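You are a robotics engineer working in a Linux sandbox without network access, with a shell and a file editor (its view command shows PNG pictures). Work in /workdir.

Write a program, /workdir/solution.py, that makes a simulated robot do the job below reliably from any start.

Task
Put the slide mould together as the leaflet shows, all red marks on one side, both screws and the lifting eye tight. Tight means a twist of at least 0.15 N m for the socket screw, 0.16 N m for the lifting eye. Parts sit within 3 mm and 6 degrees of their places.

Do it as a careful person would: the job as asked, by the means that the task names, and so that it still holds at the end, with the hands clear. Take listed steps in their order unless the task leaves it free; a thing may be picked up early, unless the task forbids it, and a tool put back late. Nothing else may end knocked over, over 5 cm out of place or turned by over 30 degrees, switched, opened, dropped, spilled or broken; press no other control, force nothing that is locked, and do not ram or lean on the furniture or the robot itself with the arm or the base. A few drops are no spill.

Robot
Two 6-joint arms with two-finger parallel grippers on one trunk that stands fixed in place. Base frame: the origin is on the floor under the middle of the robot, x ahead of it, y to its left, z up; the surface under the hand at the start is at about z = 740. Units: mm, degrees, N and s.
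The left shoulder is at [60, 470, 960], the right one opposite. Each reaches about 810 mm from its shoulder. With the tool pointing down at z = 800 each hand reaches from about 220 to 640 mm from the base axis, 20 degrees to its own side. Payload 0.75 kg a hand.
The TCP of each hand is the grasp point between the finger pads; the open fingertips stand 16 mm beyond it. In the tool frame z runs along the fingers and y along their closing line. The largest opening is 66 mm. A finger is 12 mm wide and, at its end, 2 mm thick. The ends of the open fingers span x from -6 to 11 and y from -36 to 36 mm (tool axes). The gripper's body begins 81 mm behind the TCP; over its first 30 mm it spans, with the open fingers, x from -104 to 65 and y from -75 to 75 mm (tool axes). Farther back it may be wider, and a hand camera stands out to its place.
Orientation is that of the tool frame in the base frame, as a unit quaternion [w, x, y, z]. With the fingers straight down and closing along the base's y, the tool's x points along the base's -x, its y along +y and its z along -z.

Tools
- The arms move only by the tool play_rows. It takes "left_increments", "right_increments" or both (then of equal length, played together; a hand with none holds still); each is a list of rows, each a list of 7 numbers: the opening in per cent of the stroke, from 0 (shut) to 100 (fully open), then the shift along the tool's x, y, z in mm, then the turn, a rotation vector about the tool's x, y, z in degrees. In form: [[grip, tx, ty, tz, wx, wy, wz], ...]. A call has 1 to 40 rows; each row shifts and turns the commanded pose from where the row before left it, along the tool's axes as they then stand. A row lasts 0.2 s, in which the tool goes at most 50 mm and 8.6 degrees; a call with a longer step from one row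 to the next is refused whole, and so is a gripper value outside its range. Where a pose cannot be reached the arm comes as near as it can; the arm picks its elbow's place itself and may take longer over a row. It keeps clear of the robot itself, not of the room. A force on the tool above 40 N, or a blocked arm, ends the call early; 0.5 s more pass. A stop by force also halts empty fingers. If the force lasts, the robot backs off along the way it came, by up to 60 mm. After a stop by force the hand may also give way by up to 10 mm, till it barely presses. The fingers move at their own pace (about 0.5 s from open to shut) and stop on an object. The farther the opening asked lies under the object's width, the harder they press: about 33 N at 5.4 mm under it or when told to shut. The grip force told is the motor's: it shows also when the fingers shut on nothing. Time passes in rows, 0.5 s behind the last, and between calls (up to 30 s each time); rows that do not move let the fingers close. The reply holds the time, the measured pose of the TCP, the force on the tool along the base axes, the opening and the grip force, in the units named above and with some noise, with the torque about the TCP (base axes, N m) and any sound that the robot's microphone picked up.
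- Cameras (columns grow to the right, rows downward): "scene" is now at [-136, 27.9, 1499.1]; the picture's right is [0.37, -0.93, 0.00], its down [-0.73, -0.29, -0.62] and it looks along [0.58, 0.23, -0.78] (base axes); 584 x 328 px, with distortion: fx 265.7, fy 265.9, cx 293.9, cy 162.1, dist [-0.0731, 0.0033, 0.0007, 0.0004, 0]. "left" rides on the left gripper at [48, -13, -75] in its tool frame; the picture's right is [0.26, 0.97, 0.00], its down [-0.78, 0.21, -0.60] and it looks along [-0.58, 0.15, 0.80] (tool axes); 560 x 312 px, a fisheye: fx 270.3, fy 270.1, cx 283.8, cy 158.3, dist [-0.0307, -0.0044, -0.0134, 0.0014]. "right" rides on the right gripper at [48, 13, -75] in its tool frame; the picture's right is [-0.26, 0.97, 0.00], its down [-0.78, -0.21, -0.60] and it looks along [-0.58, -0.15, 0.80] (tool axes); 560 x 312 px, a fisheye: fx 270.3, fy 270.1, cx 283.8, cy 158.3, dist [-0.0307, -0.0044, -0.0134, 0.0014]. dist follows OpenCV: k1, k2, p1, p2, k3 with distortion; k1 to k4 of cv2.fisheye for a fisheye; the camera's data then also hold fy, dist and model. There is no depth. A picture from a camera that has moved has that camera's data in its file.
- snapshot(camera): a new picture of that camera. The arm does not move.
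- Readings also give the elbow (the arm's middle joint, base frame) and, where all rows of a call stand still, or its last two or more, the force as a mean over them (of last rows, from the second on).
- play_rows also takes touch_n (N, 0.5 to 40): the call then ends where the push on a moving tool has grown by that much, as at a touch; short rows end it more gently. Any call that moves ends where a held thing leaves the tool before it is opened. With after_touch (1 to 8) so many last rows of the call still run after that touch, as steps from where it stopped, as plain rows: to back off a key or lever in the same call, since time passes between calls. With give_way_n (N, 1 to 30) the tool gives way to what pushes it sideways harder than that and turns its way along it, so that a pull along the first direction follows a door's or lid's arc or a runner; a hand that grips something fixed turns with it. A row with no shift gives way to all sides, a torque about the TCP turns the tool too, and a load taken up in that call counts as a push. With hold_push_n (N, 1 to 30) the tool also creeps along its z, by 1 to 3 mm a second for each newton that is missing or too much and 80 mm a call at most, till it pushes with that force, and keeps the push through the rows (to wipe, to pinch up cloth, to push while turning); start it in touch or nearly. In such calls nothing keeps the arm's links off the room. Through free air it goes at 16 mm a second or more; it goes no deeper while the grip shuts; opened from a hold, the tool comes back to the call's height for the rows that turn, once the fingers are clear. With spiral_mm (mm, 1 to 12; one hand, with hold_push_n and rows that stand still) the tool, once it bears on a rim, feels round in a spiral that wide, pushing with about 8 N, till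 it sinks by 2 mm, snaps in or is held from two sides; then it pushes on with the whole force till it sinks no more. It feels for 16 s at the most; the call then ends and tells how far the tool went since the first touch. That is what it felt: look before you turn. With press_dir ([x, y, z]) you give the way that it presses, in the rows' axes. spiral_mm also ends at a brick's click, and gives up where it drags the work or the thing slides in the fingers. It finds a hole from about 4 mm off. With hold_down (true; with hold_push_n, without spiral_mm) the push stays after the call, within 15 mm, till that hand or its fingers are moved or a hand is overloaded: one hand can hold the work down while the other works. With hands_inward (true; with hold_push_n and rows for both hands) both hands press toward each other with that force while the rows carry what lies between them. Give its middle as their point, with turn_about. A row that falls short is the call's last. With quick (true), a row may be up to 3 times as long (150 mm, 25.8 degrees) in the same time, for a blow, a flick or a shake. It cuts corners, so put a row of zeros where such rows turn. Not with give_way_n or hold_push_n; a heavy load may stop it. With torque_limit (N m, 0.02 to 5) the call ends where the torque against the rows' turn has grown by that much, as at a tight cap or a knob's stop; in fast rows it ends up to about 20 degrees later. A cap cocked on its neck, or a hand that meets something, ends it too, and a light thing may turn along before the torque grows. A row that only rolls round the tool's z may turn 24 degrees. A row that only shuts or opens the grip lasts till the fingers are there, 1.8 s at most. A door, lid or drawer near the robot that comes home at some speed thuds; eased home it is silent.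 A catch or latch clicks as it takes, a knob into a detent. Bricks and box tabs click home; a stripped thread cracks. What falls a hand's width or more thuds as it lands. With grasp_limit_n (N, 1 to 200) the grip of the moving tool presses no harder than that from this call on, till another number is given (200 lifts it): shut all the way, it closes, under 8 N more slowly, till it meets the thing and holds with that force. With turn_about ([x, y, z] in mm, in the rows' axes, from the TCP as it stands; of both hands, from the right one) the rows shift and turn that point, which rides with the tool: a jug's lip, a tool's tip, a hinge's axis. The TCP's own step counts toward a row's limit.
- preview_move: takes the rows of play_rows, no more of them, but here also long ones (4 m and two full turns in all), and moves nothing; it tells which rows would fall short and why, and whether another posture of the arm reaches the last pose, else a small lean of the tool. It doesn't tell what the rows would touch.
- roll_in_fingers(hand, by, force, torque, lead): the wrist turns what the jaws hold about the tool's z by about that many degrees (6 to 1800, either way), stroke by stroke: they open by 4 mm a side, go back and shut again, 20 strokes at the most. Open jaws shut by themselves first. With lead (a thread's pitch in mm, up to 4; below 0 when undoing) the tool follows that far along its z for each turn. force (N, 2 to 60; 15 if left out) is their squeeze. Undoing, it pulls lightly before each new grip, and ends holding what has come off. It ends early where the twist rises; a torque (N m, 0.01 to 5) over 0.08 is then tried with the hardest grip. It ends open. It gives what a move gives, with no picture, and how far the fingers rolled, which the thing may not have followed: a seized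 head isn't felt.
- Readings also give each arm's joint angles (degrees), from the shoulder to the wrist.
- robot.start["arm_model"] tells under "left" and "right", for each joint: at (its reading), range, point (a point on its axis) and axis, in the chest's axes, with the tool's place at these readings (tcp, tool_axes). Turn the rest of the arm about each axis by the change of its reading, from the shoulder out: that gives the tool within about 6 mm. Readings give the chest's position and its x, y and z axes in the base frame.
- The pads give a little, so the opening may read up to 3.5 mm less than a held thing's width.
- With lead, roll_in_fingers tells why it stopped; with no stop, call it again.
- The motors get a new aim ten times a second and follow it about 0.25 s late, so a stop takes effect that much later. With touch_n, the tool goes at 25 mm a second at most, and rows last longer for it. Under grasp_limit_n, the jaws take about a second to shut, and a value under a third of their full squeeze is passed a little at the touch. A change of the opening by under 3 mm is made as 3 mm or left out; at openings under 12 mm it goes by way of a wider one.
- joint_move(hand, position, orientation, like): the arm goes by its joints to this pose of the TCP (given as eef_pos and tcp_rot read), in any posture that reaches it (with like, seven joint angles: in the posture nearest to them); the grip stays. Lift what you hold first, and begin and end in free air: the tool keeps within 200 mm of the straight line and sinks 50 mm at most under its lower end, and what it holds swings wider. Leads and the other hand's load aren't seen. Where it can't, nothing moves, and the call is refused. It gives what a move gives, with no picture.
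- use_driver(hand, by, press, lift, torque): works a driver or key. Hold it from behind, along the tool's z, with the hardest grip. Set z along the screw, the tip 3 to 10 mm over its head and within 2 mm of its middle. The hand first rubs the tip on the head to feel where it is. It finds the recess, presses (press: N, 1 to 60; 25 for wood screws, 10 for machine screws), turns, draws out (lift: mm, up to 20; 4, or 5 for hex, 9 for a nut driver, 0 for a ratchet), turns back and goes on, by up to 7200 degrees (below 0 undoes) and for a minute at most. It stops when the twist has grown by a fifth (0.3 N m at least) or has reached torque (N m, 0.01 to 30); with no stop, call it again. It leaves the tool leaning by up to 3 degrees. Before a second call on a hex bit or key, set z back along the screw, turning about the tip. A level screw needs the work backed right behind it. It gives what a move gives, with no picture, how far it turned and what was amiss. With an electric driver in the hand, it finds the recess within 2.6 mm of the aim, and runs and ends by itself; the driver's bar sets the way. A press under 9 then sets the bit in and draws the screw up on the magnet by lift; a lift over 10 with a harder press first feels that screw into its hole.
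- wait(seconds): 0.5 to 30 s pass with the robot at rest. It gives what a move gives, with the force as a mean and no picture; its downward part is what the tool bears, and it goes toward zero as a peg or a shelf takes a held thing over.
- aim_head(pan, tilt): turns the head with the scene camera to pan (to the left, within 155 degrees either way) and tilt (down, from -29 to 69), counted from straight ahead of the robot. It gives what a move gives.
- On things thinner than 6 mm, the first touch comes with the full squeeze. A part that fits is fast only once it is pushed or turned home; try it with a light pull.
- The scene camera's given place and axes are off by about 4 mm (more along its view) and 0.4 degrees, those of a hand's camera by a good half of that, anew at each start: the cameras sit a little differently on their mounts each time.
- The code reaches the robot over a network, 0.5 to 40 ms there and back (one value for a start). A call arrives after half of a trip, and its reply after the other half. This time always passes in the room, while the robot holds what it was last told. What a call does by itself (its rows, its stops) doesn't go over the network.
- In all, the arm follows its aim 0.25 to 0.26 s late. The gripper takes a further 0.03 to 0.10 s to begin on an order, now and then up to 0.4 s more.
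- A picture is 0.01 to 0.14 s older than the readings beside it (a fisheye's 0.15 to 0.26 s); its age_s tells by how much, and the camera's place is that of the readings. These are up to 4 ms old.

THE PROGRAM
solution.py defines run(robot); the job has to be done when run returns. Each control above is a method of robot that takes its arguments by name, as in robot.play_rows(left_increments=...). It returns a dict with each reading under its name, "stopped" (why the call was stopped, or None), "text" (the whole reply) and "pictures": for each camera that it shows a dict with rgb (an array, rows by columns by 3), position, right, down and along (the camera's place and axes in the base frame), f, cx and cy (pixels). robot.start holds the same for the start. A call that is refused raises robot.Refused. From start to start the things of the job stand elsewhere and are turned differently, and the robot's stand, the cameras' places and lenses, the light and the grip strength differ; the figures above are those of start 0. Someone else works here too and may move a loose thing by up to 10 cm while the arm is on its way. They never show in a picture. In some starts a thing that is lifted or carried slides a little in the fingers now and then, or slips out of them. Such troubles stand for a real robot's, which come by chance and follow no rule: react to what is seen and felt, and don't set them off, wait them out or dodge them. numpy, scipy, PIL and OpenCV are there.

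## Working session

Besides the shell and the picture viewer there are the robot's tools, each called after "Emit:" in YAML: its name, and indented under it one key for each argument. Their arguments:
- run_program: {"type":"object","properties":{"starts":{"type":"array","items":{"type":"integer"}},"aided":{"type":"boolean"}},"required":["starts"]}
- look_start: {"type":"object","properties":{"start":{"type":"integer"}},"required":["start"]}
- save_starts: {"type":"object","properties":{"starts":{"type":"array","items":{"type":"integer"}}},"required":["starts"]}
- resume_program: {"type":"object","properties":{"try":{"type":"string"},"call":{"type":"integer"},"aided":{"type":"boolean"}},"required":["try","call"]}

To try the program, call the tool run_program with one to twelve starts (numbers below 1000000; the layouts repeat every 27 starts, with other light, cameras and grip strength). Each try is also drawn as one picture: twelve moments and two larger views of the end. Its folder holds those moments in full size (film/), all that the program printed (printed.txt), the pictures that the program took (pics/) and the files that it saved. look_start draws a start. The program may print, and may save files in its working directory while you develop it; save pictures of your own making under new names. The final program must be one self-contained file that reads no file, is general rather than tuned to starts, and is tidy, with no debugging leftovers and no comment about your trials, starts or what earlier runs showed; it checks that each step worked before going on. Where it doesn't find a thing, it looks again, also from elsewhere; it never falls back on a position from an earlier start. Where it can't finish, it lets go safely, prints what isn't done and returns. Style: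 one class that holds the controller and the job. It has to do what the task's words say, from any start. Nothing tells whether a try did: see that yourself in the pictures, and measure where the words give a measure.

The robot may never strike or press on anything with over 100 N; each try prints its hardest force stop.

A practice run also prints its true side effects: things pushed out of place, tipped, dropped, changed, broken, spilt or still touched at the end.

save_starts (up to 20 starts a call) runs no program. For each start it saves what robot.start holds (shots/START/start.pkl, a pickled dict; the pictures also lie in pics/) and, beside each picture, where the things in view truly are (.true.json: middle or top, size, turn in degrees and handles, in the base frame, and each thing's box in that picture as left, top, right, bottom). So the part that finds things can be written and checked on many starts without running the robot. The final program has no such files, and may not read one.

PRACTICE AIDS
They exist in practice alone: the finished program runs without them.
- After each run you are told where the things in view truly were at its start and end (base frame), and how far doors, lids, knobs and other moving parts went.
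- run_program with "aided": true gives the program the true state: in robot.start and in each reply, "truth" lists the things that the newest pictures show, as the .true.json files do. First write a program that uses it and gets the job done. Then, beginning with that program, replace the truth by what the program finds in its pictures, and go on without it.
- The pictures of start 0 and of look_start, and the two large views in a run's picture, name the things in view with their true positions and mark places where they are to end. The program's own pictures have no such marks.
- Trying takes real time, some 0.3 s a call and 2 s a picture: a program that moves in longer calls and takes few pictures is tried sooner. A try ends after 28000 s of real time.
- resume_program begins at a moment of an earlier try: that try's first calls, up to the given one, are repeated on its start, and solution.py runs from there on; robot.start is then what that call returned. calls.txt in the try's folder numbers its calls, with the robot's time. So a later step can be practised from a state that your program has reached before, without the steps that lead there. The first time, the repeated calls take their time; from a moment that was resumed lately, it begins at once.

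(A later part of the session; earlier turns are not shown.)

```bash
cd /workdir; cat src/e_plan.py
```

```text
# ---------------------------------------------------------------- parts and how to hold them

PAD = 3.5
TIPS = np.array([(-1.4, 0, 16), (8.7, 0, 16)])
HOVER = 72.0
HOP_COST = 7.0
HAND_CORNERS = np.array([(x, side * y, z) for side in (1, -1) for x, y, z in (
    (16, 75, -81), (-16, 75, -81), (61, 18, -85), (56, 0, -72), (38, 45, -81), (-45, 45, -95), (-104, 25, -99),
    (-104, 25, -122))])


def finger_points(opening):
    """Points on the outside of both fingers, in the tool frame."""
    blade = [(x, opening / 2 + y, 16 - up) for up in (0, 3, 7, 13, 22, 36, 58)
             for x in np.linspace(-1.4 - 0.35 * up, 8.7 + 0.19 * up, 3 + up // 12) for y in (0, 1 + 0.42 * up)]
    knuckle = [(x, opening / 2 + 25, z) for x, z in ((28, -50), (0, -60), (-33, -70))]
    return np.vstack([np.array(blade + knuckle) * (1, side, 1) for side in (1, -1)])


def body_points():
    """Points on the gripper's body, camera and wrist, in the tool frame."""
    rail = [(x, y, z) for x in (-18, 18) for y in np.linspace(-76, 76, 9) for z in (-80, -110)]
    tail = [(x, y, np.interp(x, (-105, -45, -18), (-97, -93, -80))) for x in np.linspace(-105, -30, 5) for y in (-27, 0, 27)]
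    camera = [(x, y, z) for x, z in ((42, -72), (58, -71), (66, -88), (75, -130)) for y in (-30, 0, 30)]
    return np.vstack([HAND_CORNERS, rail, tail, camera] + [lifted(circle(0, 0, 50, 8), z) for z in (-160, -220)])


def new_grasp(point, azimuth, lean, width, floor=None, play=14, cost=0.0, depth=4.0, resting=False, firm=False):
    """A pose of the tool in a part's frame: the pads meet at point, or with their tips at the height floor.

    The tool leans about its closing line. play is how much wider than the part the jaws open.
    resting: the tips stand on what the part lies on. firm: a thread can be started with it.
    held is the tool's pose once the part hangs in the fingers."""
    axes = turn(Z * azimuth) @ turn(-Y * lean) @ DOWN
    pose = frame(np.array(point, float) - axes @ (PAD, 0, 16 - depth), axes)
    if floor is not None:
        pose = raised(pose, floor - carry(pose, TIPS)[:, 2].min())
    opening = min(STROKE, width + play)
    return Record(pose=pose, held=pose, width=width, opening=opening, cost=cost, resting=resting, firm=firm, rough=False,
                  short=max(0, -(floor or 0)), middle=np.array([PAD, 0, 16 - depth]),
                  fingers=np.vstack([finger_points(opening), finger_points(width)[::3]]),
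                  snug=finger_points(width + 4))


def upright_grasps(point, width, floor, scale, most, azimuths=(0,), cost=0.0, leans=None, **options):
    """Grasps from above with leans up to most; the risk of a lean grows with its square over scale."""
    return [new_grasp((*point, 0), azimuth, lean, width, floor, cost=cost + (lean / scale) ** 2, **options)
            for azimuth in azimuths for lean in leans or range(-most, most + 1, 6)]


def lying_grasps(height, width, azimuths=(0,), leans=(50, 56, 62, 76, 90, 110, 124, 130), cost=30.0, sides=(1, -1), **options):
    """Grasps across a part that lies on its side."""
    return [new_grasp((0, 0, height), azimuth, lean * side, width, cost=cost, **options)
            for azimuth in azimuths for lean in leans for side in sides]


def rough(grasps):
    """The same grasps, marked as too unsure to put a part into its seat with."""
    return [Record(**{**vars(grasp), 'rough': True}) for grasp in grasps]


def off_centre(grasps, aside, cost):
    """The same grasps with the jaws set aside along their closing line, so that they draw the part to them as they shut."""
    return [Record(**{**vars(grasp), 'pose': grasp.pose @ frame(aside * Y), 'cost': grasp.cost + cost}) for grasp in grasps]


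def wall_grasps(side):
    """Grasps on a long wall of the cavity plate, whose weight will wedge it askew between the fingers.

    The best are set askew from the start; the others keep the hand farther in over the plate."""
    wall = frame((3.5, 43.7 * side, 13))
    askew = shifted(wall, 1.5 * side * Y) @ frame(axes=turn(Z * 6 * side) @ turn(-X * 7 * side)) @ inverse(wall)
    droop = wall @ frame(axes=turn(-X * 2 * side)) @ inverse(wall)
    grasps = []
    for grasp, wide in zip(*(upright_grasps(wall[:2, 3], 34.5, 1, 5, 18, (0, 180), play=play) for play in (14, 32))):
        pose = askew @ grasp.pose
        grasp.pose = raised(pose, 0.6 - carry(pose, grasp.fingers)[:, 2].min())
        grasp.held = wide.held = droop @ grasp.pose
        grasp.cost += 2 * (pose[0, 0] < 0)
        grasps += [grasp] + off_centre([wide], -12 * side * np.sign(pose[1, 1]), 6 + 2 * (pose[0, 0] < 0))
    return grasps


def on_side(height, angle, middle):
    """The pose on the table of a part that lies on its side."""
    return frame((0, 0, height), turn(X * angle)) @ frame((0, 0, -middle))


def make_kinds():
    """Each kind of part: its colour, mass, grasps and the ways in which it can rest on the table."""
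    kinds = {}

    def add(name, colour, grasps=(), rests=(np.eye(4),), round_=False, mass=0.0):
        shape = SHAPES[name]
        points = np.vstack([solid.points for solid in shape.solids])
        kinds[name] = Record(name=name, shape=shape, colour=colour, grasps=grasps, rests=rests, round=round_,
                             mass=mass, marks=[marks_of(shape, colour, rest) for rest in rests],
                             points=points, middle=(points.min(0) + points.max(0)) / 2, large=np.ptp(points[:, 0]) > 100,
                             rim=np.vstack([points, shape.edges[::4, :3]]), crown=Z * points[:, 2].max(), deck=0, sure=0.5, plain=0.3)

    both, upright = (0, 180), np.eye(4)
    add('base', 'grey')
    add('rack', 'any')
    across = upright_grasps((-5, 0), 52, 1.2, 7, 30, both)
    add('insert', 'light', across + off_centre(across, 4.5, 6) + off_centre(across, -4.5, 6)
        + upright_grasps((-65.4, 0), 17.3, 1.5, 14, 30, (90, 270), 12, play=10), mass=0.15)
    add('core', 'yellow', upright_grasps((0, 0), 42, 3, 9, 24, both, play=17)
        + rough(upright_grasps((0, 0), 42, 1.5, 9, 0, both, leans=(-48, -42, -36, -30, 30, 36, 42, 48), play=17))
        + upright_grasps((0, 0), 42, 1.5, 9, 0, both, 40, (-36, -30, 30, 36), play=17), mass=0.68)
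    add('top plate', 'light', upright_grasps((3, 0), 56, 13.5, 8, 24, both), mass=1.08)
    add('cavity plate', 'light', wall_grasps(1) + wall_grasps(-1), mass=1.39)
    add('pin', 'any', upright_grasps((0, 0), 12, 40, 9, 42) + rough(lying_grasps(36, 12, depth=2)),
        (upright, on_side(6, 90, 30)), True)
    add('screw', 'dark', upright_grasps((0, 0), 13, 45.5, 8, 30, firm=True) + lying_grasps(49, 13, depth=2),
        (upright, on_side(5.4, 86.8, 25)), True)
    add('washer', 'grey', upright_grasps((0, 0), 16, -2.5, 8, 30) + upright_grasps((0, 0), 16, 0, 4, 24, cost=2, resting=True),
        round_=True)
    for name, colour, width in (('size plug', 'yellow', 18), ('date plug', 'red', 14)):
        add(name, colour, upright_grasps((0, 0), width, 6.2, 7, 24, cost=1) + upright_grasps((0, 0), width, 2, 9, 30)
            + rough(lying_grasps(7, width, depth=2)), (upright, on_side(width / 2, 90, 5)), True)
    add('bush', 'dark', upright_grasps((0, 0), 24, 14, 10, 60) + rough(lying_grasps(19, 24)),
        (upright, on_side(12, 90, 15), on_side(12.75, 180, 12.75)), True)
    fallen = on_side(8, 101, 26)
    add('eye', 'grey', upright_grasps((0, 0), 20, 11, 8, 24, both, play=10, resting=True, firm=True)
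        + upright_grasps((0, 0), 7.6, 37, 12, 30, both, 9, play=22, firm=True)
        + lying_grasps(33, 36, (270,), range(51, 152, 10), 0, (1,), depth=5)
        + lying_grasps(33, 36, (90,), range(51, 152, 10), 0, (-1,), depth=5), (fallen,))
    for angle in range(-15, 200, 15):
        tube = carry(fallen, (13.2 * np.cos(np.radians(angle)), 0, 33 + 13.2 * np.sin(np.radians(angle))))
        for grasp in upright_grasps(tube[:2], 9.4, max(0.5, tube[2] - 5), 14, 0, (90 - angle, 270 - angle), 3,
                                    (-24, -12, 0, 12, 24, 34, 41, 45, 49), play=11, resting=tube[2] < 6):
            grasp.pose = grasp.held = inverse(fallen) @ grasp.pose
            kinds['eye'].grasps.append(grasp)

    for kind in kinds.values():
        kind.slack = (2, 1, 2, 4, 5, 2) if kind.large else (2, 1, 2, 1, 3, 0)
    kinds['eye'].slack, kinds['washer'].slack = (2, 1, 0.7, 4, 2, 3), (2, 1, 0.3, 0.5, 1, 0)
    kinds['rack'].deck = 22
    for name, height in (('base', 25), ('cavity plate', 26), ('top plate', 12)):
        kinds[name].deck = height
        kinds[name].marks[0].append(('red', 0.3, lifted(np.linspace((-76, -54), (-44, -54), 8), height)))
    kinds['base'].marks[0].append(('light', -0.3, kinds['base'].marks[0][0][2][:20]))
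    kinds['cavity plate'].marks[0].append(('grey', -0.4, lifted(np.linspace((-50, 0), (50, 0), 10), 20)))
    kinds['cavity plate'].crown = np.array([0, 44, 26])
    kinds['core'].crown[0] = DOME[0]
    kinds['core'].plain = 0.15
    kinds['eye'].sure = 0.4
    ring, hole, rim = (carry(fallen, np.insert(circle(0, 33, radius, 16), 1, 0, 1)) for radius in (14, 5, 24))
    stem = carry(fallen, [(0, 0, 2), (0, 0, 5), (0, 0, 8), (-7, 0, 13), (7, 0, 13)])
    beside = np.vstack([rim[:11], rim[14:], carry(fallen, [(-11, 0, 2), (11, 0, 2), (0, 0, -6)])])
    kinds['eye'].marks = [[('grey', 0.65, ring), ('grey', 0.35, stem), ('grey', -0.2, hole), ('grey', -0.4, beside),
                           ('grey', -0.6, lifted(circle(0, 0, 37), 4))]]
    kinds['washer'].marks[0][0] = ('grey', 1.0, lifted(circle(0, 0, 6.1), 1.6))
    kinds['washer'].marks[0].append(('grey', -0.3, lifted(circle(0, 0, 1.5, 5), 0)))
    kinds['rack'].marks = [[('dark', 0.2, np.array([(25, 0, 22), (75, 0, 22)]))]]
    return kinds


def new_seat(x, y, z, entry, short=0.0, spins=False, tight=False, thread=0.0):
    """A part's place on the base. It first meets the rim entry above that place, and is let go short above it.

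    spins: it may face any way. tight: the jaws have little room. thread: how far it is screwed in from there."""
    return Record(place=frame((x, y, z)), entry=entry, short=short, spins=spins, tight=tight, thread=thread)


KINDS = make_kinds()
BODY_POINTS = body_points()
RACKED = ([('pin', (x, 50, 4)) for x in (-75, -25, 25, 75)] + [('screw', (x, 0, 4)) for x in (-75, -25)]
          + [('washer', (x, -52, 30)) for x in (-75, -25)] + [('size plug', (25, -50, 22)), ('date plug', (75, -50, 22))])
STEPS = ([('insert', new_seat(0, 0, 25, 8)), ('size plug', new_seat(-49, 0, 25, 9, 4, True)),
          ('date plug', new_seat(18, 0, 25, 9, 4, True))]
         + [('pin', new_seat(x, y, 5, 20, 0, True)) for x, y in PIN_HOLES]
         + [('cavity plate', new_seat(0, 0, 25, 43, 6)), ('core', new_seat(0, 0, 42, 6.5, tight=True)),
            ('top plate', new_seat(0, 0, 51, 17)), ('eye', new_seat(*EYE_HOLE, 57.5, 5.5, 0, True, thread=5.5)),
            ('bush', new_seat(*BUSH_HOLE, 52, 11, 0, True))]
         + [('washer', new_seat(x, y, 63, 0, 0.7, True)) for x, y in SCREW_HOLES]
         + [('screw', new_seat(x, y, 24, 40.6, 0, True, thread=4.4)) for x, y in SCREW_HOLES])
EYE_STAND = new_seat(*BUSH_HOLE, 52, 11, 0, True)

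# ---------------------------------------------------------------- room

CELL = 2.0
MAP_X, MAP_Y = np.arange(0, 900, CELL), np.arange(-700, 850, CELL)
SWEEP = [np.array([x, y, TABLE]) for y in (-250, -50, 150, 350, 520) for x in (310, 530)]


def disc(diameter):
    cells = 2 * int(round(diameter / CELL / 2)) + 1
    return cv2.getStructuringElement(cv2.MORPH_ELLIPSE, (cells, cells))


def cells_of(points):
    return (np.clip(np.round((points[..., 0] - MAP_X[0]) / CELL), 0, len(MAP_X) - 1).astype(int),
            np.clip(np.round((points[..., 1] - MAP_Y[0]) / CELL), 0, len(MAP_Y) - 1).astype(int))


def outline_of(points):
    return cv2.convexHull(np.c_[cells_of(points)[::-1]].astype(np.int32))


def table_map(view, known):
    """What the scene picture shows besides the table and known bodies: wide areas, and all that needs a wide berth."""
    strange = sample(view, view.colours['any'] * uncovered(view, known), grid(MAP_X, MAP_Y, TABLE + 4)) > 0.5
    strange = strange.astype(np.uint8)
    for body in known:
        cv2.fillConvexPoly(strange, outline_of(carry(body.pose, body.kind.points)), 0)
    wide = cv2.morphologyEx(cv2.morphologyEx(strange, cv2.MORPH_CLOSE, disc(8)), cv2.MORPH_OPEN, disc(56))
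    front = cv2.dilate(wide * (MAP_X < 270)[:, None], disc(8)) > 0
    strange[front & ~np.roll(front, -16, 0)] = 0
    return wide > 0, strange > 0


def back_wall(wide):
    """Heights over the table of the leaflets, which lean back from where the bare table ends."""
    behind = wide & (np.cumsum(~wide & (MAP_X > TRUNK_FRONT)[:, None], 0) * CELL > 175)
    behind = cv2.morphologyEx(np.maximum.accumulate(behind, 0).astype(np.uint8), cv2.MORPH_OPEN, np.ones((1, 61)))
    return np.minimum(270, np.cumsum(behind, 0) * CELL * 1.5 + 10 * behind)


def heights_of(bodies, wall):
    """A height map of the leaflets and some bodies."""
    tops = (TABLE + wall).astype(np.float32)
    for body in bodies:
        for solid in body.shape.solids:
            points = carry(body.pose, solid.points)
            layer = np.zeros_like(tops)
            cv2.fillConvexPoly(layer, outline_of(points), points[:, 2].max())
            np.maximum(tops, layer, out=tops)
    return tops


def new_room(bodies, wall, clutter):
    """Height maps of all that stands about, grown a little (near), more (wide) and much (far).

    free tells how far each place is from anything, known or not."""
    tops = heights_of(bodies, wall)
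    taken = (tops > TABLE + 0.5) | (cv2.dilate(clutter.astype(np.uint8), np.ones((31, 31))) > 0)
    return Record(near=cv2.dilate(tops, disc(4)), wide=cv2.dilate(tops, disc(12)), far=cv2.dilate(tops, np.ones((21, 21))),
                  free=cv2.distanceTransform((~taken).astype(np.uint8), cv2.DIST_L2, 3).clip(0, 500) * CELL)


def headroom(tops, poses, points):
    """For each pose, how high the lowest of the points is over a height map."""
    there = spread_over(poses, points)
    return (there[..., 2] - tops[cells_of(there)]).min(-1)


def trunk_gap(arm, poses, points):
    """For each pose of the tool, how far the hand and the points keep from the trunk, truly and as the robot reckons."""
    gaps = np.full(len(poses), 50.0)
    near = (poses[:, 0, 3] < TRUNK_FRONT + 220) & (poses[:, 2, 3] < TRUNK_TOP + 100)
    if near.any():
        there = spread_over(np.array([poses[near], as_read(arm, poses[near])]), np.vstack([points, HAND_CORNERS]))
        true, read = np.maximum(there[..., 0] - TRUNK_FRONT, there[..., 2] - TRUNK_TOP).min(-1)
        gaps[near] = np.minimum(true + 4, read)
    return gaps


def clearance(arm, room, poses, points):
    """For each pose of the tool, how far the hand and the points keep from all that stands about."""
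    return np.minimum(headroom(room.wide, poses, np.vstack([points, BODY_POINTS])), trunk_gap(arm, poses, points) + 4)


def posture_costs(arm, tools):
    """How awkward each pose of the tool is for an arm; infinite where it is out of reach."""
    joints, spare = solve(arm, tools)
    cost = (4 * ramp(spare, 30, 6) + 20 * ramp(spare, 6, -2) + 3 * ramp(joints[..., 4], 35, 15) + 3 * ramp(np.abs(joints[..., 3]), 70, 160)
            + np.abs(joints[..., 5]) / 180 + 3 * ramp(np.abs(joints[..., 5]), 145, 165))
    good = (spare > 0) & (joints[..., 4] > 15) & (joints[..., 4] < 119) & (np.abs(joints[..., [3, 5]]) < 165).all(-1)
    return np.where(good, cost, np.inf)


def tool_costs(arm, room, tools, fingers, rise, tight=False):
    """The risk of having the tool at each of many poses, from which it must be able to rise."""
    costs = np.where(tools[:, 2, 2] < -0.4, posture_costs(arm, tools), np.inf)
    reached = np.flatnonzero(np.isfinite(costs))
    tools = tools[reached]
    sunk = -headroom(room.near, tools, fingers) - (6 if tight else 0)
    gap, trunk = headroom(room.wide, tools, BODY_POINTS), trunk_gap(arm, tools, fingers[::2])
    bad = (spread_over(tools, fingers)[..., 2].min(-1) < TABLE - 0.6) | (sunk > 4.5) | (gap < -3)
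    bad |= (solve(arm, raised_all(tools, rise))[1] < 3) | (trunk < 0)
    extra = (4 * np.clip(sunk - 0.6, 0, None) + 2 * (headroom(room.wide, tools, fingers) < -0.6)
             + 3 * np.clip(5 - gap, 0, None) + 2 * (headroom(room.far, tools, BODY_POINTS) < 10)
             + 3 * ramp(trunk, 16, 6) + 10 * ramp(trunk, 6, 0))
    costs[reached] += np.where(bad, np.inf, extra)
    return costs


def grasp_costs(arm, room, poses, grasp, seat, putting):
    """The risk of taking or putting a part with a grasp at each of many poses, on the table or in a seat."""
    if putting and seat and (grasp.rough or seat.thread and not grasp.firm):
        return np.full(len(poses), np.inf)
    tools = poses @ (grasp.held if putting else grasp.pose)
    tools[:, 2, 3] += max(seat.short if seat else 0, grasp.short) if putting else 0
    tight = bool(seat and seat.tight)
    costs = tool_costs(arm, room, tools, grasp.snug if tight else grasp.fingers, lift_from(seat), tight)
    return costs + 6 * ramp(solve(arm, tools)[1], 25, 6) if putting and seat else costs


def lift_from(seat):
    """How far a part is lifted straight up from its seat, or from the table."""
    return max(45, seat.entry + 25 if seat else 0)


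def spins_of(pose, step=15):
    return np.array([pose @ flat(0, 0, 0, angle) for angle in range(0, 360, step)])


def new_station(poses, seat=None, cost=0.0):
    """A place for a part, with all the poses that are as good as each other there."""
    return Record(poses=np.array(poses), seat=seat, cost=cost)


def table_stations(kind, room, rests, remotenesses, spacing=30):
    """Free places on the table where a part can be put down on its way: the best by each measure of remoteness."""
    places = grid(np.arange(240, 560, spacing / 2), np.arange(-400, 640, spacing / 2), TABLE).reshape(-1, 3)
    free = room.free[cells_of(places)]
    narrow = np.ptp(kind.points[:, 1]) / 2
    places, free = places[free > narrow + 7], free[free > narrow + 7]
    chosen, left = [], np.ones(len(places), bool)
    for remoteness in remotenesses:
        most = len(chosen) + 12600 / spacing ** 2
        for index in np.argsort(remoteness(places) - 1.5 * np.minimum(free, narrow + 40)):
            if len(chosen) < most and left[index]:
                chosen.append(places[index])
                left &= np.linalg.norm(places - places[index], axis=1) > spacing - 2
    stations = []
    for rest in rests:
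        spinning = kind.round and abs(rest[2, 2]) > 0.9
        for place in chosen:
            for yaw in [0] if spinning else range(0, 360, 15):
                pose = flat(*place, yaw) @ rest
                gap = room.free[cells_of(carry(pose, kind.rim))].min()
                if gap > 6:
                    poses = spins_of(pose, 15 if spinning else 90) if kind.round else [pose]
                    stations.append(new_station(poses, cost=4 * ramp(gap, 35, 6)))
    return stations


def distance_from(*points, least=0):
    """A measure of remoteness: how far places are from the farthest of some points, or least if that is more."""
    return lambda places: np.max([np.linalg.norm(places[:, :2] - point[:2], axis=1) for point in points], 0).clip(least)


def stations_for(kind, pose, arms, room, spacing):
    """Where a part may be put down: between the arms, or a plate near where it lies; the core by the left arm, too."""
    left, right = (arm.root[:3, 3] for arm in arms)
    if kind.name.endswith('plate'):
        return table_stations(kind, room, kind.rests, [distance_from(pose[:3, 3])], spacing)
    further = [distance_from(left, right + 140 * Y), distance_from(left, least=380)] if kind.name == 'core' else []
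    rests = kind.rests[:1 if pose[2, 2] > 0.9 else 2]
    return table_stations(kind, room, rests, [distance_from(left, right, least=450), *further], spacing)


def load_of(kind, hold):
    return Record(place=carry(hold, kind.middle), mass=kind.mass)


def slides_of(room, rim):
    """The shifts over the table for which a part with this rim has room."""
    shifts = np.array([[turn(Z * angle) @ X * length for length in range(10, 160, 10)] for angle in range(0, 360, 15)])
    gaps = room.free[cells_of(shifts[:, :, None] + rim)].min(-1)
    return shifts[np.minimum.accumulate(gaps, 1) >= min(6, room.free[cells_of(rim)].min())]


def best_slide(arm, room, tool):
    """The shift over the table that best eases the lifting of the part which the tool has just gripped."""
    shifts = np.vstack([0 * Z, slides_of(room, carry(tool @ arm.hold, arm.part.kind.rim))])
    tools = np.array([shifted(tool, shift) for shift in shifts])
    costs = np.maximum(strain(arm, tools, arm.load), LIFTABLE - 0.7) + np.linalg.norm(shifts, axis=1) / 500
    costs[1:] += tool_costs(arm, room, tools[1:], arm.grasp.snug, 45) / 30
    return shifts[costs.argmin()]


def slide_relief(kind, room, station, arm):
    """About how much strain (N m) sliding a part from a station can take off an arm's shoulder."""
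    pose = station.poses[0]
    inward = unit((arm.root - pose)[:3, 3] * (1, 1, 0))
    return 0 if station.seat else 0.02 * np.max(slides_of(room, carry(pose, kind.rim)) @ inward, initial=0)


def best_routes(kind, arms, room, stations):
    """For each arm and grasp that can take a part at the first station, the first hop on its least risky way to the last."""
    options = [(arm, number, grasp) for arm in arms for number, grasp in enumerate(kind.grasps)]
    costs = np.full((len(stations), len(options)), np.inf)
    choice = np.zeros(costs.shape, int)
    groups = {}
    for index, station in enumerate(stations):
        groups.setdefault((index > 0, id(station.seat), len(station.poses)), []).append(index)
    for members in groups.values():
        poses = np.concatenate([stations[index].poses for index in members])
        for column, (arm, _, grasp) in enumerate(options):
            table = grasp_costs(arm, room, poses, grasp, stations[members[0]].seat, members[0] > 0)
            table = table.reshape(len(members), -1)
            costs[members, column], choice[members, column] = table.min(1), table.argmin(1)
    fee = np.array([HOP_COST + grasp.cost for _, _, grasp in options])
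    leaving = costs.copy()
    leaving[1:, [grasp.short > 0 for _, _, grasp in options]] = np.inf
    relief = {arm.name: slide_relief(kind, room, stations[0], arm) for arm in arms}
    for column, (arm, _, grasp) in enumerate(options if kind.mass > 0.5 else []):
        tools = np.array([station.poses[index] for station, index in zip(stations, choice[:, column])]) @ grasp.held
        torques = strain(arm, tools, load_of(kind, inverse(grasp.held)))
        torques[0] -= relief[arm.name]
        leaving[:, column] += 5 * ramp(torques, LIFTABLE - 1, LIFTABLE) + 50 * ramp(torques, LIFTABLE, LIFTABLE + 2)
    remaining = np.full(len(stations), np.inf)
    for _ in range(5):
        remaining[0], remaining[-1] = np.inf, 0
        arrivals = costs + (remaining + [station.cost for station in stations])[:, None]
        totals = leaving + fee + arrivals.min(0)
        remaining = totals.min(1)
    return [Record(arm=arm, number=number, grasp=grasp, cost=totals[0, column], seat=stations[end].seat,
                   start=stations[0].poses[choice[0, column]], end=stations[end].poses[choice[end, column]])
            for column, ((arm, number, grasp), end) in enumerate(zip(options, arrivals.argmin(0)))
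            if np.isfinite(totals[0, column])]


# ---------------------------------------------------------------- ways through the air


def bulk(arm):
    """Points, in the tool frame, on the fingers and on what they hold."""
    held = [carry(arm.hold, arm.part.kind.points[::1 + len(arm.part.kind.points) // 200])] if arm.part else []
    return np.vstack([finger_points(arm.opening_read if arm.part else arm.opening)[::2]] + held)


def way_to(arm, room, start, end):
    """Joint angles for a way from one pose of the tool to another: up, across and down again."""
    points = bulk(arm)
    far = np.linalg.norm((start - end)[:2, 3]) > 130
    heavy = bool(arm.load and arm.load.mass > 0.5)
    wanted = 35 if arm.part and arm.part.kind.large else 14
    best = None
    for level in (80, 110, 140, 180, 230) if far else (0, 40, 80, 110, 140, 180):
        ends = [within_reach(arm, raised(pose, max(0, TABLE + level - carry(pose, points)[:, 2].min())), 8)
                if carry(pose, points)[:, 2].min() < TABLE + level - 3 else pose for pose in (start, end)]
        joints, spare = solve(arm, np.array(ends), 5)
        if spare.min() < 0:
            continue
        change = joints[1] - joints[0]
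        count = int(np.abs(change * (1, 1, 1, 0.7, 0.7, 0.6)).max() / (2.2 if heavy else 3.6)) + 2
        share = (0.5 - 0.5 * np.cos(np.linspace(0, np.pi, count + 1)))[1:, None]
        for lead in (0, 1, -1):
            across = joints[0] + change * (share + lead * share * (1 - share) * (1, -1, -1, 0, -1, 0))
            gaps = clearance(arm, room, np.array(ends + [pose_at(arm, angles) for angles in across]), points)
            gap = min(gaps[2:].min() - min(wanted, gaps[:2].min() - 4), 0) - 0.01 * max(0, wanted - gaps[:2].min()) * far
            if best is None or gap > best[0]:
                best = gap, ends, across
        if best[0] == 0:
            break
    if best is None:
        raise RuntimeError(f'the {arm.name} arm cannot reach there')
    _, ends, across = best
    up = [joint_path(arm, straight(arm, start, ends[0], 18))] if ends[0] is not start else []
    down = [joint_path(arm, straight(arm, ends[1], end, 18))] if ends[1] is not end else []
    return np.vstack(up + [across] + down)


def longest_run(costs, most):
    """First and last index of the cheapest stretch of finite costs, at most so long; longer is much better."""
    best = (np.inf, 0, 0)
    for first in range(len(costs)):
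        for last in range(first + 3, min(len(costs), first + most + 1)):
            stretch = costs[first:last + 1]
            best = min(best, (stretch.max() / 2 + stretch.mean() + 90 / (last - first), first, last))
    return best


def strokes_at(arm, room, foot, eye):
    """Poses of the tool, ten degrees apart and clockwise, for a stroke on a screw or the eye that starts at foot.

    They are at the height for its last turns; fall is how much higher they are for its first.
    On a screw the closing line stays level. The eye's round bar lets the tool roll about a leaning axis."""
    radial = heading(foot - arm.root[:3, 3])
    opening, best = (48 if eye else 19), None
    for lean in range(0, 37, 6) if eye else range(-36, 37, 6):
        if eye:
            leaning = turn(Z * radial) @ turn(-Y * lean) @ DOWN
            turns = [leaning @ turn(Z * roll) for roll in range(-180, 181, 10)]
            poses = np.array([frame(foot + 41.5 * Z - axes @ (2.5, 0, 6), axes) for axes in turns])
        else:
            hold = new_grasp((0, 0, 0), 0, lean, 13, 42.2).pose
            poses = np.array([flat(*foot, radial - angle) @ hold for angle in range(-180, 181, 10)])
        cost, first, last = longest_run(tool_costs(arm, room, poses, finger_points(opening), 20), 19 if eye else 15)
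        if eye and last - first < 19:
            continue
        if np.isfinite(cost) and (best is None or cost + (lean / 9) ** 2 < best.cost):
            best = Record(arm=arm, cost=cost + (lean / 9) ** 2, poses=poses[first:last + 1], opening=opening, lean=lean,
                          width=7.6 if eye else 13, fall=4.5 * eye)
    return best


def first_stroke(arm, room, start, foot):
    """Joint angles that turn a firmly held part clockwise about its own upright axis, as far as there is room."""
    poses = np.array([flat(*foot, -angle) @ frame(-foot) @ start for angle in range(0, 181, 10)])
    joints, spare = solve(arm, poses)
    good = (spare > 4) & (headroom(room.near, poses, BODY_POINTS) > 2) & (np.abs(joints[:, 5] - joints[0, 5]) < 200)
    good &= np.abs(joints[:, 5] - arm.zeros[5]) < 167
    return joints[:max(1, np.argmin(np.r_[good, False]))]


def way_back(arm, start, poses):
    """Joint angles that take the open fingers back along a stroke, to its first pose."""
    joints = joint_path(arm, poses)
    here = joint_path(arm, [start])[0]
    nearest = np.abs(joints[:, 5] - here[5]).argmin()
    count = int(np.abs(joints[nearest] - here).max() / 8) + 1
    middle = carry(poses[nearest], (PAD, 0, 12))
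    lead_in = [pose_at(arm, here + (joints[nearest] - here) * (index + 1) / count) for index in range(count)]
    lead_in = [shifted(pose, middle - carry(pose, (PAD, 0, 12))) for pose in lead_in[:-1]]
    return np.vstack(([joint_path(arm, lead_in)] if lead_in else []) + [joints[nearest::-1]])


def sweep_of(arm, start, end):
    """By how many degrees the tool has turned clockwise, seen from above, between two sets of joint angles."""
    headings = [heading(pose_at(arm, start + (end - start) * share)[:3, 1]) for share in np.linspace(0, 1, 6)]
    return -sum((b - a + 180) % 360 - 180 for a, b in zip(headings, headings[1:]))
```

```bash
cd /workdir; sed -n 1,520p src/f_job.py
```

```text
# ---------------------------------------------------------------- the job

TABLE_AREA = (170, 760, -440, 660)
NUDGE = 125.0
TRIES = 14
RISKY = 45.0
OUT_OF_REACH = 'out of reach'
PITCH = 1.25
TWISTS = {'screw': (0.21, 0.16), 'eye': (0.24, 0.2)}
SLIPS = ([(0, 0, 0, 0, 4), (0, 0, 0, 0, 9), (7, 0, 0, 0, 6), (-7, 0, 0, 0, 6), (0, 0, 0, -5, 4), (0, 0, 0, 5, 4),
          (0, 5, 0, 0, 6), (0, -5, 0, 0, 6), (0, 0, 0, -10, 4), (0, 0, 0, 11, 4), (0, 0, 7, 0, 5), (0, 0, -7, 0, 5)]
         + [(pitch, 0, 0, 0, 6) for pitch in (15, -15, 26, -26)])
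WASHER_SLIPS = [(0, 0, aside, 0, 2) for aside in (0, 2.5, -2.5, 5, -5, 7.5, -7.5)]
PECKS = [(0, 0, False)] * 2 + [(1.4, 0, False), (-1.4, 0, False), (0, 1.4, False), (0, -1.4, False)] + [(0, 0, True)] * 3
ROCKING = [(ahead, aside, 0) for aside in (0, 1.5, -1.5, 3, -3) for ahead in (3.5, -3.5)]
RUN_UP = np.array([0.45, 0.7, 0.7, 0.9, 0.9, 0.9])
SURVEY = {'left': [('base', 0, 0), ('base', 0, -70), ('base', 0, 70), ('top plate', 0, 0), ('cavity plate', -15, 0),
                   ('top plate', 15, 60)],
          'right': [('rack', 0, 0), ('rack', 0, 70), ('rack', -15, -70), ('core', -10, 0), ('base', 20, 0),
                    ('base', 20, 60)]}


def new_thing(name, on=None, place=None):
    """It stands at place on another thing, or on the table; pose is None while it is held or lost.

    A lost part was last at the point last, and may have dropped into one of its homes."""
    return Record(name=name, kind=KINDS[name], shape=SHAPES[name], pose=None, on=on, place=place, seat=None, last=None,
                  homes=[], tried=[], turned=0.0, stuck=False, done=False)


def square(point, half):
    return point[0] - half, point[0] + half, point[1] - half, point[1] + half


def coloured(view, kind, pose):
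    """Tells whether a picture lacks grey where a yellow or red part would be."""
    grey = sample(view, view.colours['grey'], carry(pose, kind.marks[0][0][2])[None]).mean()
    return kind.colour not in ('yellow', 'red') or grey < 0.6


def middle_of(thing, pose=None):
    return carry(thing.pose if pose is None else pose, thing.kind.middle)


class MouldJob:
    """Works the robot's arms and cameras, and puts the slide mould together with them."""

    def __init__(self, robot):
        self.robot, self.now = robot, robot.start
        self.arms = [new_arm('left', 1), new_arm('right', -1)]
        self.things = [new_thing(name) for name in ('base', 'top plate', 'cavity plate', 'core', 'rack', 'insert', 'bush', 'eye')]
        self.base, self.rack = self.thing('base'), self.thing('rack')
        self.things += [new_thing(name, self.rack, frame(place)) for name, place in RACKED]
        self.wall = np.zeros((len(MAP_X), len(MAP_Y)))
        self.offside = self.clutter = self.wall > 0
        self.scene, self.calibrated = None, False

    # ------------------------------------------------------------ readings and moves

    def call(self, tool, **options):
        reply = getattr(self.robot, tool)(**options)
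        if 'time_s' in reply:
            self.now = reply
        self.record(tool, options, reply)  #D
        return reply

    def reading(self, arm, name):
        return self.now[f'{arm.name}_{name}']

    def told_pose(self, arm):
        return pose_of(self.reading(arm, 'eef_pos'), self.reading(arm, 'tcp_rot'))

    def joints(self, arm):
        """The joint angles as read; the tool's pose tells them more finely than their own readings."""
        joints, spare = solve(arm.told, self.told_pose(arm))
        return joints if spare > 0.5 else np.delete(self.reading(arm, 'joint angles'), 2)

    def tool(self, arm):
        """Where the tool truly is."""
        return pose_at(arm, self.joints(arm) + arm.zeros)

    def sync(self, arm):
        """Sets the command, which is no longer known after a stop, to a pose at which the arm stays where it is."""
        joints = self.joints(arm)
        aim = joints - (lag_terms(arm, joints, np.zeros(6)) * arm.lag).sum(1)
        pose = pose_at(arm.told, aim)
        try:
            self.call('joint_move', hand=arm.name, position=pose[:3, 3].tolist(), like=np.insert(aim, 2, 0).tolist(),
                      orientation=np.roll(Rotation.from_matrix(pose[:3, :3]).as_quat(), 1).tolist())
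        except self.robot.Refused:
            self.log('  sync refused')  #D
            aim = joints
        arm.aim = aim

    def play(self, arm, aims=(), still=0, **options):
        """Takes the command through joint angles, then holds it for some rows. Gives why it was stopped, or None."""
        if arm.aim is None:
            self.sync(arm)
        steps = []
        poses = [pose_at(arm.told, joints) for joints in [arm.aim, *aims]]
        for start, end in zip(poses, poses[1:]):
            step = step_between(start, end)
            count = int(max(np.linalg.norm(step[:3]) / 48, np.linalg.norm(step[3:]) / 8.4)) + 1
            stages = [between(start, end, index / count) for index in range(count + 1)]
            steps += [step_between(a, b).tolist() for a, b in zip(stages, stages[1:])]
        rows = [[100 * arm.opening / STROKE, *step] for step in steps + [[0] * 6] * still]
        for first in range(0, len(rows), 40):
            reply = self.call('play_rows', **{f'{arm.name}_increments': rows[first:first + 40]}, **options)
            stop = reply['stopped'] or (OUT_OF_REACH if OUT_OF_REACH in reply['text'] else None)
            if stop or 'spiral_mm' in options:
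                for other in self.arms:
                    other.aim = None
                self.sync(arm)
                if arm.part and 'left the tool' in str(stop):
                    self.miss(arm)
                return stop
        arm.aim = [arm.aim, *aims][-1]
        return None

    def glide(self, arm, path, free=True, **options):
        """Takes the arm through true joint angles, ahead of its lag. In free air it learns that lag, and must get there."""
        if arm.aim is None:
            self.sync(arm)
        here, goal = self.joints(arm), pose_at(arm, path[-1])
        if arm.load and arm.load.mass > 0.5:
            eased = spare_shoulder(arm, here + arm.zeros, path)
            gaps = [clearance(arm, self.room(), np.array([pose_at(arm, joints) for joints in way]), bulk(arm)) for way in (path, eased)]
            if free and (gaps[1] < np.minimum(0, gaps[0] - 6)).any():
                raise RuntimeError(f'the {arm.part.name} is too heavy to be carried there')
            path = eased
        lag, run, aims = here - arm.aim, np.zeros(6), []
        for joints in path - arm.zeros:
            change = joints - here
            run = np.where(change * run >= 0, run + change, change)
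            expected = (lag_terms(arm, joints, np.sign(change)) * arm.lag).sum(1)
            lag = lag + (expected - lag) * (1 - np.exp(-np.abs(change) / 0.2))
            aims.append(joints - lag)
            here = joints
        arm.parked = False
        stop = self.play(arm, aims, **options)
        self.note_lag(arm, here, run, free and not stop)  #D
        if free and stop and (stop != OUT_OF_REACH or np.linalg.norm((self.tool(arm) - goal)[:3, 3]) > 12):
            raise RuntimeError(f'the {arm.name} arm did not get there: {stop}')
        if free and not stop:
            learn_lag(arm, here, run, self.joints(arm) - arm.aim)
        return stop

    def sink(self, arm, level, lag=None):
        """Goes on straight down to a level, with the lag that the joints have had on the way down, or have now."""
        start, lag = self.tool(arm), self.joints(arm) - arm.aim if lag is None else lag
        self.play(arm, joint_path(arm, straight(arm, start, raised(start, level - start[2, 3]), 3)) - arm.zeros - lag)

    def line(self, arm, pose, step=15, **options):
        return self.glide(arm, joint_path(arm, straight(arm, self.tool(arm), pose, step)), **options)

    def rise(self, arm, height):
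        """Goes straight up, slowly at first."""
        start = self.tool(arm)
        self.line(arm, raised(start, 10), 4, free=False)
        self.line(arm, raised(start, height), 8)

    def travel(self, arm, pose):
        """Takes the tool to a pose, over all that stands in its way, with the other arm parked."""
        for other in self.arms:
            if other is not arm:
                self.park(other)
        self.glide(arm, way_to(arm, self.room(), self.tool(arm), pose))

    def park(self, arm):
        if not arm.parked:
            self.glide(arm, way_to(arm, self.room(), self.tool(arm), arm.park))
            arm.parked = True

    def grip(self, arm, opening):
        """Moves the fingers, and gives the opening that they come to."""
        arm.opening = opening
        for _ in range(3):
            if not self.play(arm, still=3):
                break
        return self.reading(arm, 'opening')

    def seek(self, arm, force):
        """Feels for a hole in a spiral, pressing straight down."""
        down = -self.told_pose(arm)[2, :3]
        self.play(arm, still=10, hold_push_n=force, spiral_mm=4, press_dir=down.tolist())

    # ------------------------------------------------------------ what stands where

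    def thing(self, name):
        return next(thing for thing in self.things if thing.name == name)

    def riders(self, thing):
        return [other for other in self.things if other.on is thing]

    def standing(self, but=None):
        """The things whose places are known, leaving out one and what it carries."""
        return [thing for thing in self.things
                if thing.pose is not None and (but is None or (thing is not but and thing.on is not but))]

    def room(self, but=None):
        return new_room(self.standing(but), self.wall, self.clutter)

    def settle(self, thing, pose):
        """Notes where a thing is, and with it all that it carries. None: its place isn't known."""
        if pose is not None and thing.kind.large and thing.on is None:
            pose = flat(*pose[:2, 3], TABLE, yaw_of(pose))
        thing.pose = pose
        for rider in self.riders(thing):
            rider.pose = None if pose is None else pose @ rider.place

    def lodge(self, part, home):
        """Notes that a part stands at a place on another thing."""
        part.on, part.place, part.seat = home.on, home.place, home.seat
        self.settle(part, home.on.pose @ home.place)

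    def uproot(self, thing):
        """Notes that a thing is no longer where it was."""
        thing.last = thing.pose[:3, 3]
        thing.homes = [Record(on=thing.on, place=thing.place, seat=thing.seat)] if thing.on else []
        thing.on = thing.seat = None
        self.settle(thing, None)

    def miss(self, arm):
        """Notes that the held part has gone."""
        part, arm.part, arm.load = arm.part, None, None
        part.last = carry(self.tool(arm), arm.hold[:3, 3])
        raise RuntimeError(f'the {part.name} slipped out of the fingers')

    # ------------------------------------------------------------ looking

    def look(self, arm):
        """A picture from a hand's camera. The first ones tell, by the fingers, how the camera is mounted."""
        self.call('wait', seconds=0.5)
        view = new_view(self.call('snapshot', camera=arm.name)['pictures'][arm.name])
        arm.opening_read = self.reading(arm, 'opening')
        if len(arm.mounts) < 6 and not arm.part:
            told = view.pose = inverse(self.told_pose(arm)) @ view.pose
            fingers = new_body(finger_shape(arm.opening_read), np.eye(4))
            found = fit(view, [fingers], told, (2, 2, 3.5, 0.25, 0.25, 0.25), 6)
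            arm.mounts.append((found.score, step_between(found.pose, told)))
            best = max(score for score, _ in arm.mounts)
            arm.mount = moved(told, np.median([step for score, step in arm.mounts if score > best - 0.08], 0))
            self.log('mount', arm.name, found.score, arm.mounts[-1][1])  #D
        arm.view = view
        self.note_view(arm, view)  #D
        return aimed(arm, self.tool(arm), arm.opening_read)

    def look_at(self, arms, tools_of, bodies):
        """Looks at some bodies from the first safe pose, among those offered for each arm, that shows them well."""
        room, offers = self.room(), []
        for arm in arms:
            points = bulk(arm)
            for rank, tool in enumerate(tools_of(arm)):
                tool = within_reach(arm, tool)
                cost = posture_costs(arm, tool)
                if np.isfinite(cost) and clearance(arm, room, tool[None], points)[0] > (8 if self.calibrated else 40):
                    view = aimed(arm, tool, max(arm.opening, arm.opening_read if arm.part else 0))
                    others = self.near(bodies[0].pose[:3, 3]) + [body for body in bodies if not hasattr(body, 'kind')]
                    shown = sum(len(visible(view, body, others)) for body in bodies)
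                    offers.append((shown, rank + 0.3 * cost + arm.parked, arm, tool))
        if not offers:
            raise RuntimeError('there is no place from which to look')
        most = max(offer[0] for offer in offers)
        _, _, arm, tool = min((offer for offer in offers if offer[0] >= 0.7 * most), key=lambda offer: offer[1])
        self.travel(arm, tool)
        return self.look(arm)

    def look_over(self, arms, body, point, distance, rolls=(0, 80, -80)):
        """Looks at a body from well above it."""
        return self.look_at(arms, lambda arm: viewpoints(arm, point, distance, (0, -20, 20, 40, 55), rolls), [body])

    def near(self, point, but=None):
        return [thing for thing in self.standing(but)
                if np.linalg.norm(thing.pose[:2, 3] - point[:2]) < (300 if thing.kind.large else 150)]

    def measure(self, view, thing, pose, doubt, spread=None):
        """Fits a thing, with all that it carries, to a picture, starting from a pose."""
        kind, lying = thing.kind, spread is None and not thing.kind.large
        if lying:
            grazing = ramp(angle_between(view.pose[:3, 3] - pose[:3, 3], Z), 50, 70)
            spread = (5, 5, 2 * grazing, 0, 0, 0 if kind.round and abs(pose[2, 2]) > 0.9 else 10)
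        elif spread is None and not view.fisheye:
            spread = (5, 5, 0 if self.calibrated else 5, 0, 0, 4)
        elif spread is None:
            spread = (5, 5, 1.5, 0.3, 0.3, 3) if self.calibrated else (12, 12, 12, 4, 4, 4)
        tinted = thing.name == 'eye' and pose[2, 2] < 0.7
        bodies = [new_body(SHAPES['grey of the eye'] if tinted else kind.shape, pose)]
        bodies += [new_body(rider.shape, pose @ rider.place) for rider in self.riders(thing)]
        origin = frame(middle_of(thing, pose))
        found = fit(view, bodies, origin, spread, doubt, self.near(origin[:3, 3], thing), tinted)
        found.pose = found.pose @ inverse(origin) @ pose
        if lying:
            found.pose[2, 3] = pose[2, 3]
        return found

    def marks(self, thing, rest):
        """The colours by which a thing shows: on the rack, those of its parts; on the base, those of its highest plate."""
        riders = self.riders(thing)
        plates = [rider for rider in riders if rider.name.endswith('plate')]
        if plates:
            plate = max(plates, key=lambda rider: rider.place[2, 3])
            return [(colour, weight, points if colour == 'any' else carry(plate.place, points))
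                    for colour, weight, points in plate.kind.marks[0]]
        marks = list(thing.kind.marks[rest])
        for rider in riders if thing is self.rack else []:
            for colour, weight, points in rider.kind.marks[0]:
                points = carry(rider.place, points)
                share = {'pin': 0.05, 'washer': 0.1, 'screw': 0.2}.get(rider.name, 0.25)
                marks.append((colour, weight * share, points[points[:, 2] > 22][:10]))
        return [mark for mark in marks if len(mark[2])]

    def grounds(self, thing, area):
        """The level places within an area on which a thing may lie: the table and, for a small part, the large things."""
        grounds = [new_ground(area, self.standing(thing), blind=lambda places: self.wall[cells_of(places)] > 25,
                              allowed=lambda places: thing.kind.large | (places[..., 0] < 270) | ~self.offside[cells_of(places)])]
        large = [other for other in self.standing(thing) if other.kind.deck and not thing.kind.large]
        tops = heights_of(large, self.wall)
        for other in large:
            floor, points = other.pose[2, 3] + other.kind.deck, carry(other.pose, other.kind.points)
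            low, high = np.maximum(points.min(0)[:2], area[::2]), np.minimum(points.max(0)[:2], area[1::2])
            if (low < high).all():
                others = [body for body in self.standing(thing)
                          if body is not other and carry(body.pose, body.kind.crown)[2] > floor + 1]
                grounds.append(new_ground((low[0], high[0], low[1], high[1]), others, floor, other.on or other,
                                          lambda places: np.abs(tops[cells_of(places)] - places[..., 2]) < 1))
        return grounds

    def guesses(self, view, thing, area, count=3):
        """Where, within an area, a picture may show a thing; the likeliest first."""
        kind, found = thing.kind, []
        for index, rest in enumerate(kind.rests):
            long = np.ptp(carry(rest, kind.points)[:, :2], axis=0).max() > 50
            turns = [0] if kind.round and abs(rest[2, 2]) > 0.9 else range(0, 360, 5 if long else 15)
            pitch = 3 if kind.large else 1.25 if view.fisheye else 2
            for ground in self.grounds(thing, area):
                for colour, pose in spot(view, self.marks(thing, index), ground, turns, pitch, 2 if ground.on else count):
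                    found.append(self.measure(view, thing, pose @ rest, 2.5 * pitch))
                    found[-1].colour, found[-1].on = colour, ground.on
        found.sort(key=lambda guess: -guess.score - guess.colour)
        self.note_guesses(view, thing, found)  #D
        return found

    def adopt(self, thing, guess):
        """Notes that a thing lies where a guess has it."""
        thing.on, thing.place = guess.on, guess.on and inverse(guess.on.pose) @ guess.pose
        self.settle(thing, guess.pose)

    def track(self, view, thing, widely=True):
        """Tells whether a picture shows a thing at its known place or, widely, as far off as someone may have moved it."""
        found = self.measure(view, thing, thing.pose, 5)
        found.on = None
        self.note_fit('track', view, thing, found)  #D
        if found.score < thing.kind.sure + 0.15 and widely:
            for guess in self.guesses(view, thing, square(thing.pose[:3, 3], NUDGE)):
                likely = not thing.kind.large or angle_between(guess.pose[:3, 0], thing.pose[:3, 0]) < 60
                if likely and guess.score > found.score + 0.05 and guess.colour > thing.kind.plain / 2:
                    found = guess
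        if found.score > thing.kind.sure:
            self.adopt(thing, found)
        return found.score > thing.kind.sure

    def keep_up_with(self, view, arm, thing):
        """Tracks a thing in a close picture, and else in one from farther off. Tells whether the close one did."""
        if self.track(view, thing):
            return True
        if not self.track(self.look_over([arm], thing, middle_of(thing), 300), thing):
            self.uproot(thing)
            raise RuntimeError(f'the {thing.name} is not where it was')
        return False

    def sight(self, view, part):
        """Tells whether a picture shows a part on the thing that carries it, and notes just where."""
        found = self.measure(view, part, part.pose, 3, (2, 2, 0, 0, 0, 0 if part.kind.round else 6))
        self.note_fit('sight', view, part, found)  #D
        if found.score > 0.35:
            part.pose, part.place = found.pose, inverse(part.on.pose) @ found.pose
        return found.score > 0.35

    def inspect(self, part, felt=False):
        """Looks how a part lies at its noted place on the base or the rack; tells whether it is there.

        A washer may not show on the bright plate. felt says that it was between the fingers till they opened there."""
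        kind, carrier, seat = part.kind, part.on, part.seat
        nominal = seat.place @ flat(0, 0, 0, yaw_of(part.place) * seat.spins) if seat else part.place
        spread = (0.7, 0.7, 4, 0, 0, 0) if kind.round else (2, 2, 4, 2, 2, 2) if kind.large else (0.7, 0.7, 4, 1, 1, 15)
        starts = [frame(height * Z) for height in (np.arange(-seat.thread, seat.entry + 5, 4.5) if seat else [0, 4])]
        starts += [frame((4 * way, 0, 3.3), turn(-2.2 * way * Y)) for way in (-1, 1) if kind.large]
        point = carry(part.pose, kind.crown)

        def offers(arm, again):
            tool = self.tool(arm)
            close = [moved(tool, (*back, 0, 0, 0)) for back in ((0, 0, 0), (0, 0, -30), (40, 0, -40), (90, 0, -60))]
            far = viewpoints(arm, point, 240 if kind.large else 180, (0, -20, 20, 40), (80, -80) if again else (0, 80, -80))
            return far if again or np.linalg.norm(tool[:3, 3] - point) > 130 else close + far

        for again in (False, True):
            view = self.look_at(self.arms, lambda arm: offers(arm, again), [part])
            part.on = None
            under = self.measure(view, carrier, carrier.pose, 3)
            part.on = carrier
            self.note_fit('under', view, carrier, under)  #D
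            pose = (under.pose if under.score > 0.45 else carrier.pose) @ nominal
            if seat and part.name == 'washer':
                over, hidden = washer_over(view, pose)
                fits = [self.measure(view, part, over, 0.8, (0.3, 0.3, 0, 0, 0, 0))]
                felt = felt or hidden > 0.25
                self.log('  washer', step_between(pose, over)[:2], hidden)  #D
            else:
                fits = [self.measure(view, part, pose @ start, 2.5, spread) for start in starts]
            found = max(fits, key=lambda found: found.score - 0.003 * abs((found.pose - pose @ inverse(nominal) @ part.place)[2, 3]))
            self.note_fit('seated', view, part, found)  #D
            self.log('  lies', step_between(pose, found.pose), coloured(view, kind, found.pose))  #D
            if felt or found.score > kind.sure - 0.05 and coloured(view, kind, found.pose) and (found.pose - pose)[2, 3] > -9:
                part.place = nominal @ inverse(pose) @ found.pose
                self.settle(carrier, pose @ inverse(nominal))
                return True
        return False

    def weigh_up(self, view, arm):
        """Tells whether a picture shows how the part lies in the fingers: as gripped, unless it has clearly slid since."""
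        part, pivot, tool = arm.part, frame(arm.grasp.middle), view.pose @ inverse(arm.mount)
        others = [new_body(thing.shape, inverse(tool) @ thing.pose) for thing in self.near(tool[:3, 3])]
        bare = Record(**{**vars(view), 'pose': arm.mount, 'screens': view.screens[:1]})
        best = None
        for pitch, roll, aside, up, doubt in WASHER_SLIPS if part.name == 'washer' else SLIPS:
            start = pivot @ frame(axes=turn((roll, pitch, 0))) @ inverse(pivot) @ arm.gripped @ frame((aside, 0, up))
            origin = start if part.name == 'washer' else pivot
            found = fit(bare, [new_body(part.shape, start)], origin, part.kind.slack, doubt, others)
            margin = 0.04 + 0.06 * (part.name == 'eye') + 0.08 * (up > 0 and not arm.bumped)
            if best is None or found.score > best.score + margin and sum(found.seen) > min(25, 0.75 * sum(best.seen)):
                best = Record(score=found.score, pose=found.pose @ inverse(origin) @ start, seen=found.seen, slid=bool(best))
            if best.score > (0.88 if part.name == 'washer' or arm.bumped else 0.7):
                break
        self.note_hold(bare, arm, best)  #D
        seen = best.score > (0.62 if part.name == 'washer' else part.kind.sure) and sum(best.seen) >= 8
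        if seen:
            arm.hold = best.pose
            if best.slid or part.kind.large:
                arm.gripped = best.pose
        view.screens[1:] = [new_body(part.shape, inverse(arm.mount) @ arm.hold)]
        return seen

    # ------------------------------------------------------------ getting to know the place

    def survey(self):
        """Finds the large things, and what else is in the way, in a picture from the head."""
        for arm in self.arms:
            self.park(arm)
        view = self.scene = new_view(self.call('snapshot', camera='scene')['pictures']['scene'])
        large = [thing for thing in self.things[:5] if thing.on is None]
        if self.calibrated:
            steady = [body for thing in large if thing.pose is not None for body in [thing] + self.riders(thing)]
            found = fit(view, steady, view.pose, (6, 6, 8, 0.5, 0.5, 0.5), 12)
            view.pose = view.pose @ inverse(found.pose) @ view.pose
            self.log('scene camera', found.scores)  #D
        for thing in large:
            if thing.pose is not None and self.measure(view, thing, thing.pose, 3).score > 0.55:
                continue
            best = self.guesses(view, thing, TABLE_AREA)[0]
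            if best.score > 0.45:
                self.settle(thing, best.pose)
        self.chart()

    def chart(self):
        """Notes what the head's last picture shows besides the table and the known things."""
        self.offside, self.clutter = table_map(self.scene, self.standing())
        self.wall = back_wall(self.offside)

    def first_sight(self, view, thing):
        """Finds a large thing in a picture from a hand whose place is as yet some degrees and centimetres off."""
        best = None
        for _, pose in spot(view, self.marks(thing, 0), new_ground(square(thing.pose[:3, 3], 45)),
                            yaw_of(thing.pose) + np.arange(-9, 10, 3), 3, 2):
            ray = view.pose[:3, 3] - pose[:3, 3]
            for height in (0, -14, 14):
                found = self.measure(view, thing, shifted(pose, ray / ray[2] * height), 10)
                again = self.measure(view, thing, found.pose, 10) if found.score < 0.75 else found
                best = max([found, again] + [best] * bool(best), key=lambda guess: guess.score)
                if best.score > 0.75:
                    return best
        return best

    def calibrate_arms(self):
        """Looks at the large things from several sides with each hand, to learn where the arms truly point."""
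        sightings = []
        for arm in self.arms:
            self.look(arm)
            own = []
            for name, tilt, roll in SURVEY[arm.name] + [(name, tilt - 10, roll + 35) for name, tilt, roll in SURVEY[arm.name]]:
                thing = self.thing(name)
                if thing.pose is None or len(own) == 6:
                    continue
                tilts = tilt + np.array([0, 10, -10, 20, -20, 30, 40])
                try:
                    view = self.look_at([arm], lambda arm: viewpoints(arm, thing.pose[:3, 3], 260, tilts, [roll], 885), [thing])
                except RuntimeError:
                    continue
                found = self.first_sight(view, thing)
                self.note_fit('first', view, thing, found)  #D
                if found.score > 0.62:
                    own.append(new_sighting(arm, self.joints(arm), view, thing, found))
            if len(own) < 3:
                raise RuntimeError(f'the {arm.name} hand sees too little to find its bearings')
            sightings += own
        guesses = {thing.name: thing.pose for thing in self.standing()}
        while True:
            places, misfits = calibrate(self.arms, sightings, guesses)
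            self.log('misfits', misfits)  #D
            if misfits.max() < 2.5 or len(sightings) <= 8:
                break
            sightings.pop(misfits.argmax())
        for name, pose in places.items():
            self.settle(self.thing(name), pose)
        self.calibrated = True
        self.note_calibration()  #D

    def confirm(self, part, pose):
        """Looks closely, from two sides, at a place on the table where a part may lie; tells whether it does."""
        kind, found = part.kind, []
        for rolls in ((0, 80, -80), (-70, 70, 130, -130, 20)):
```

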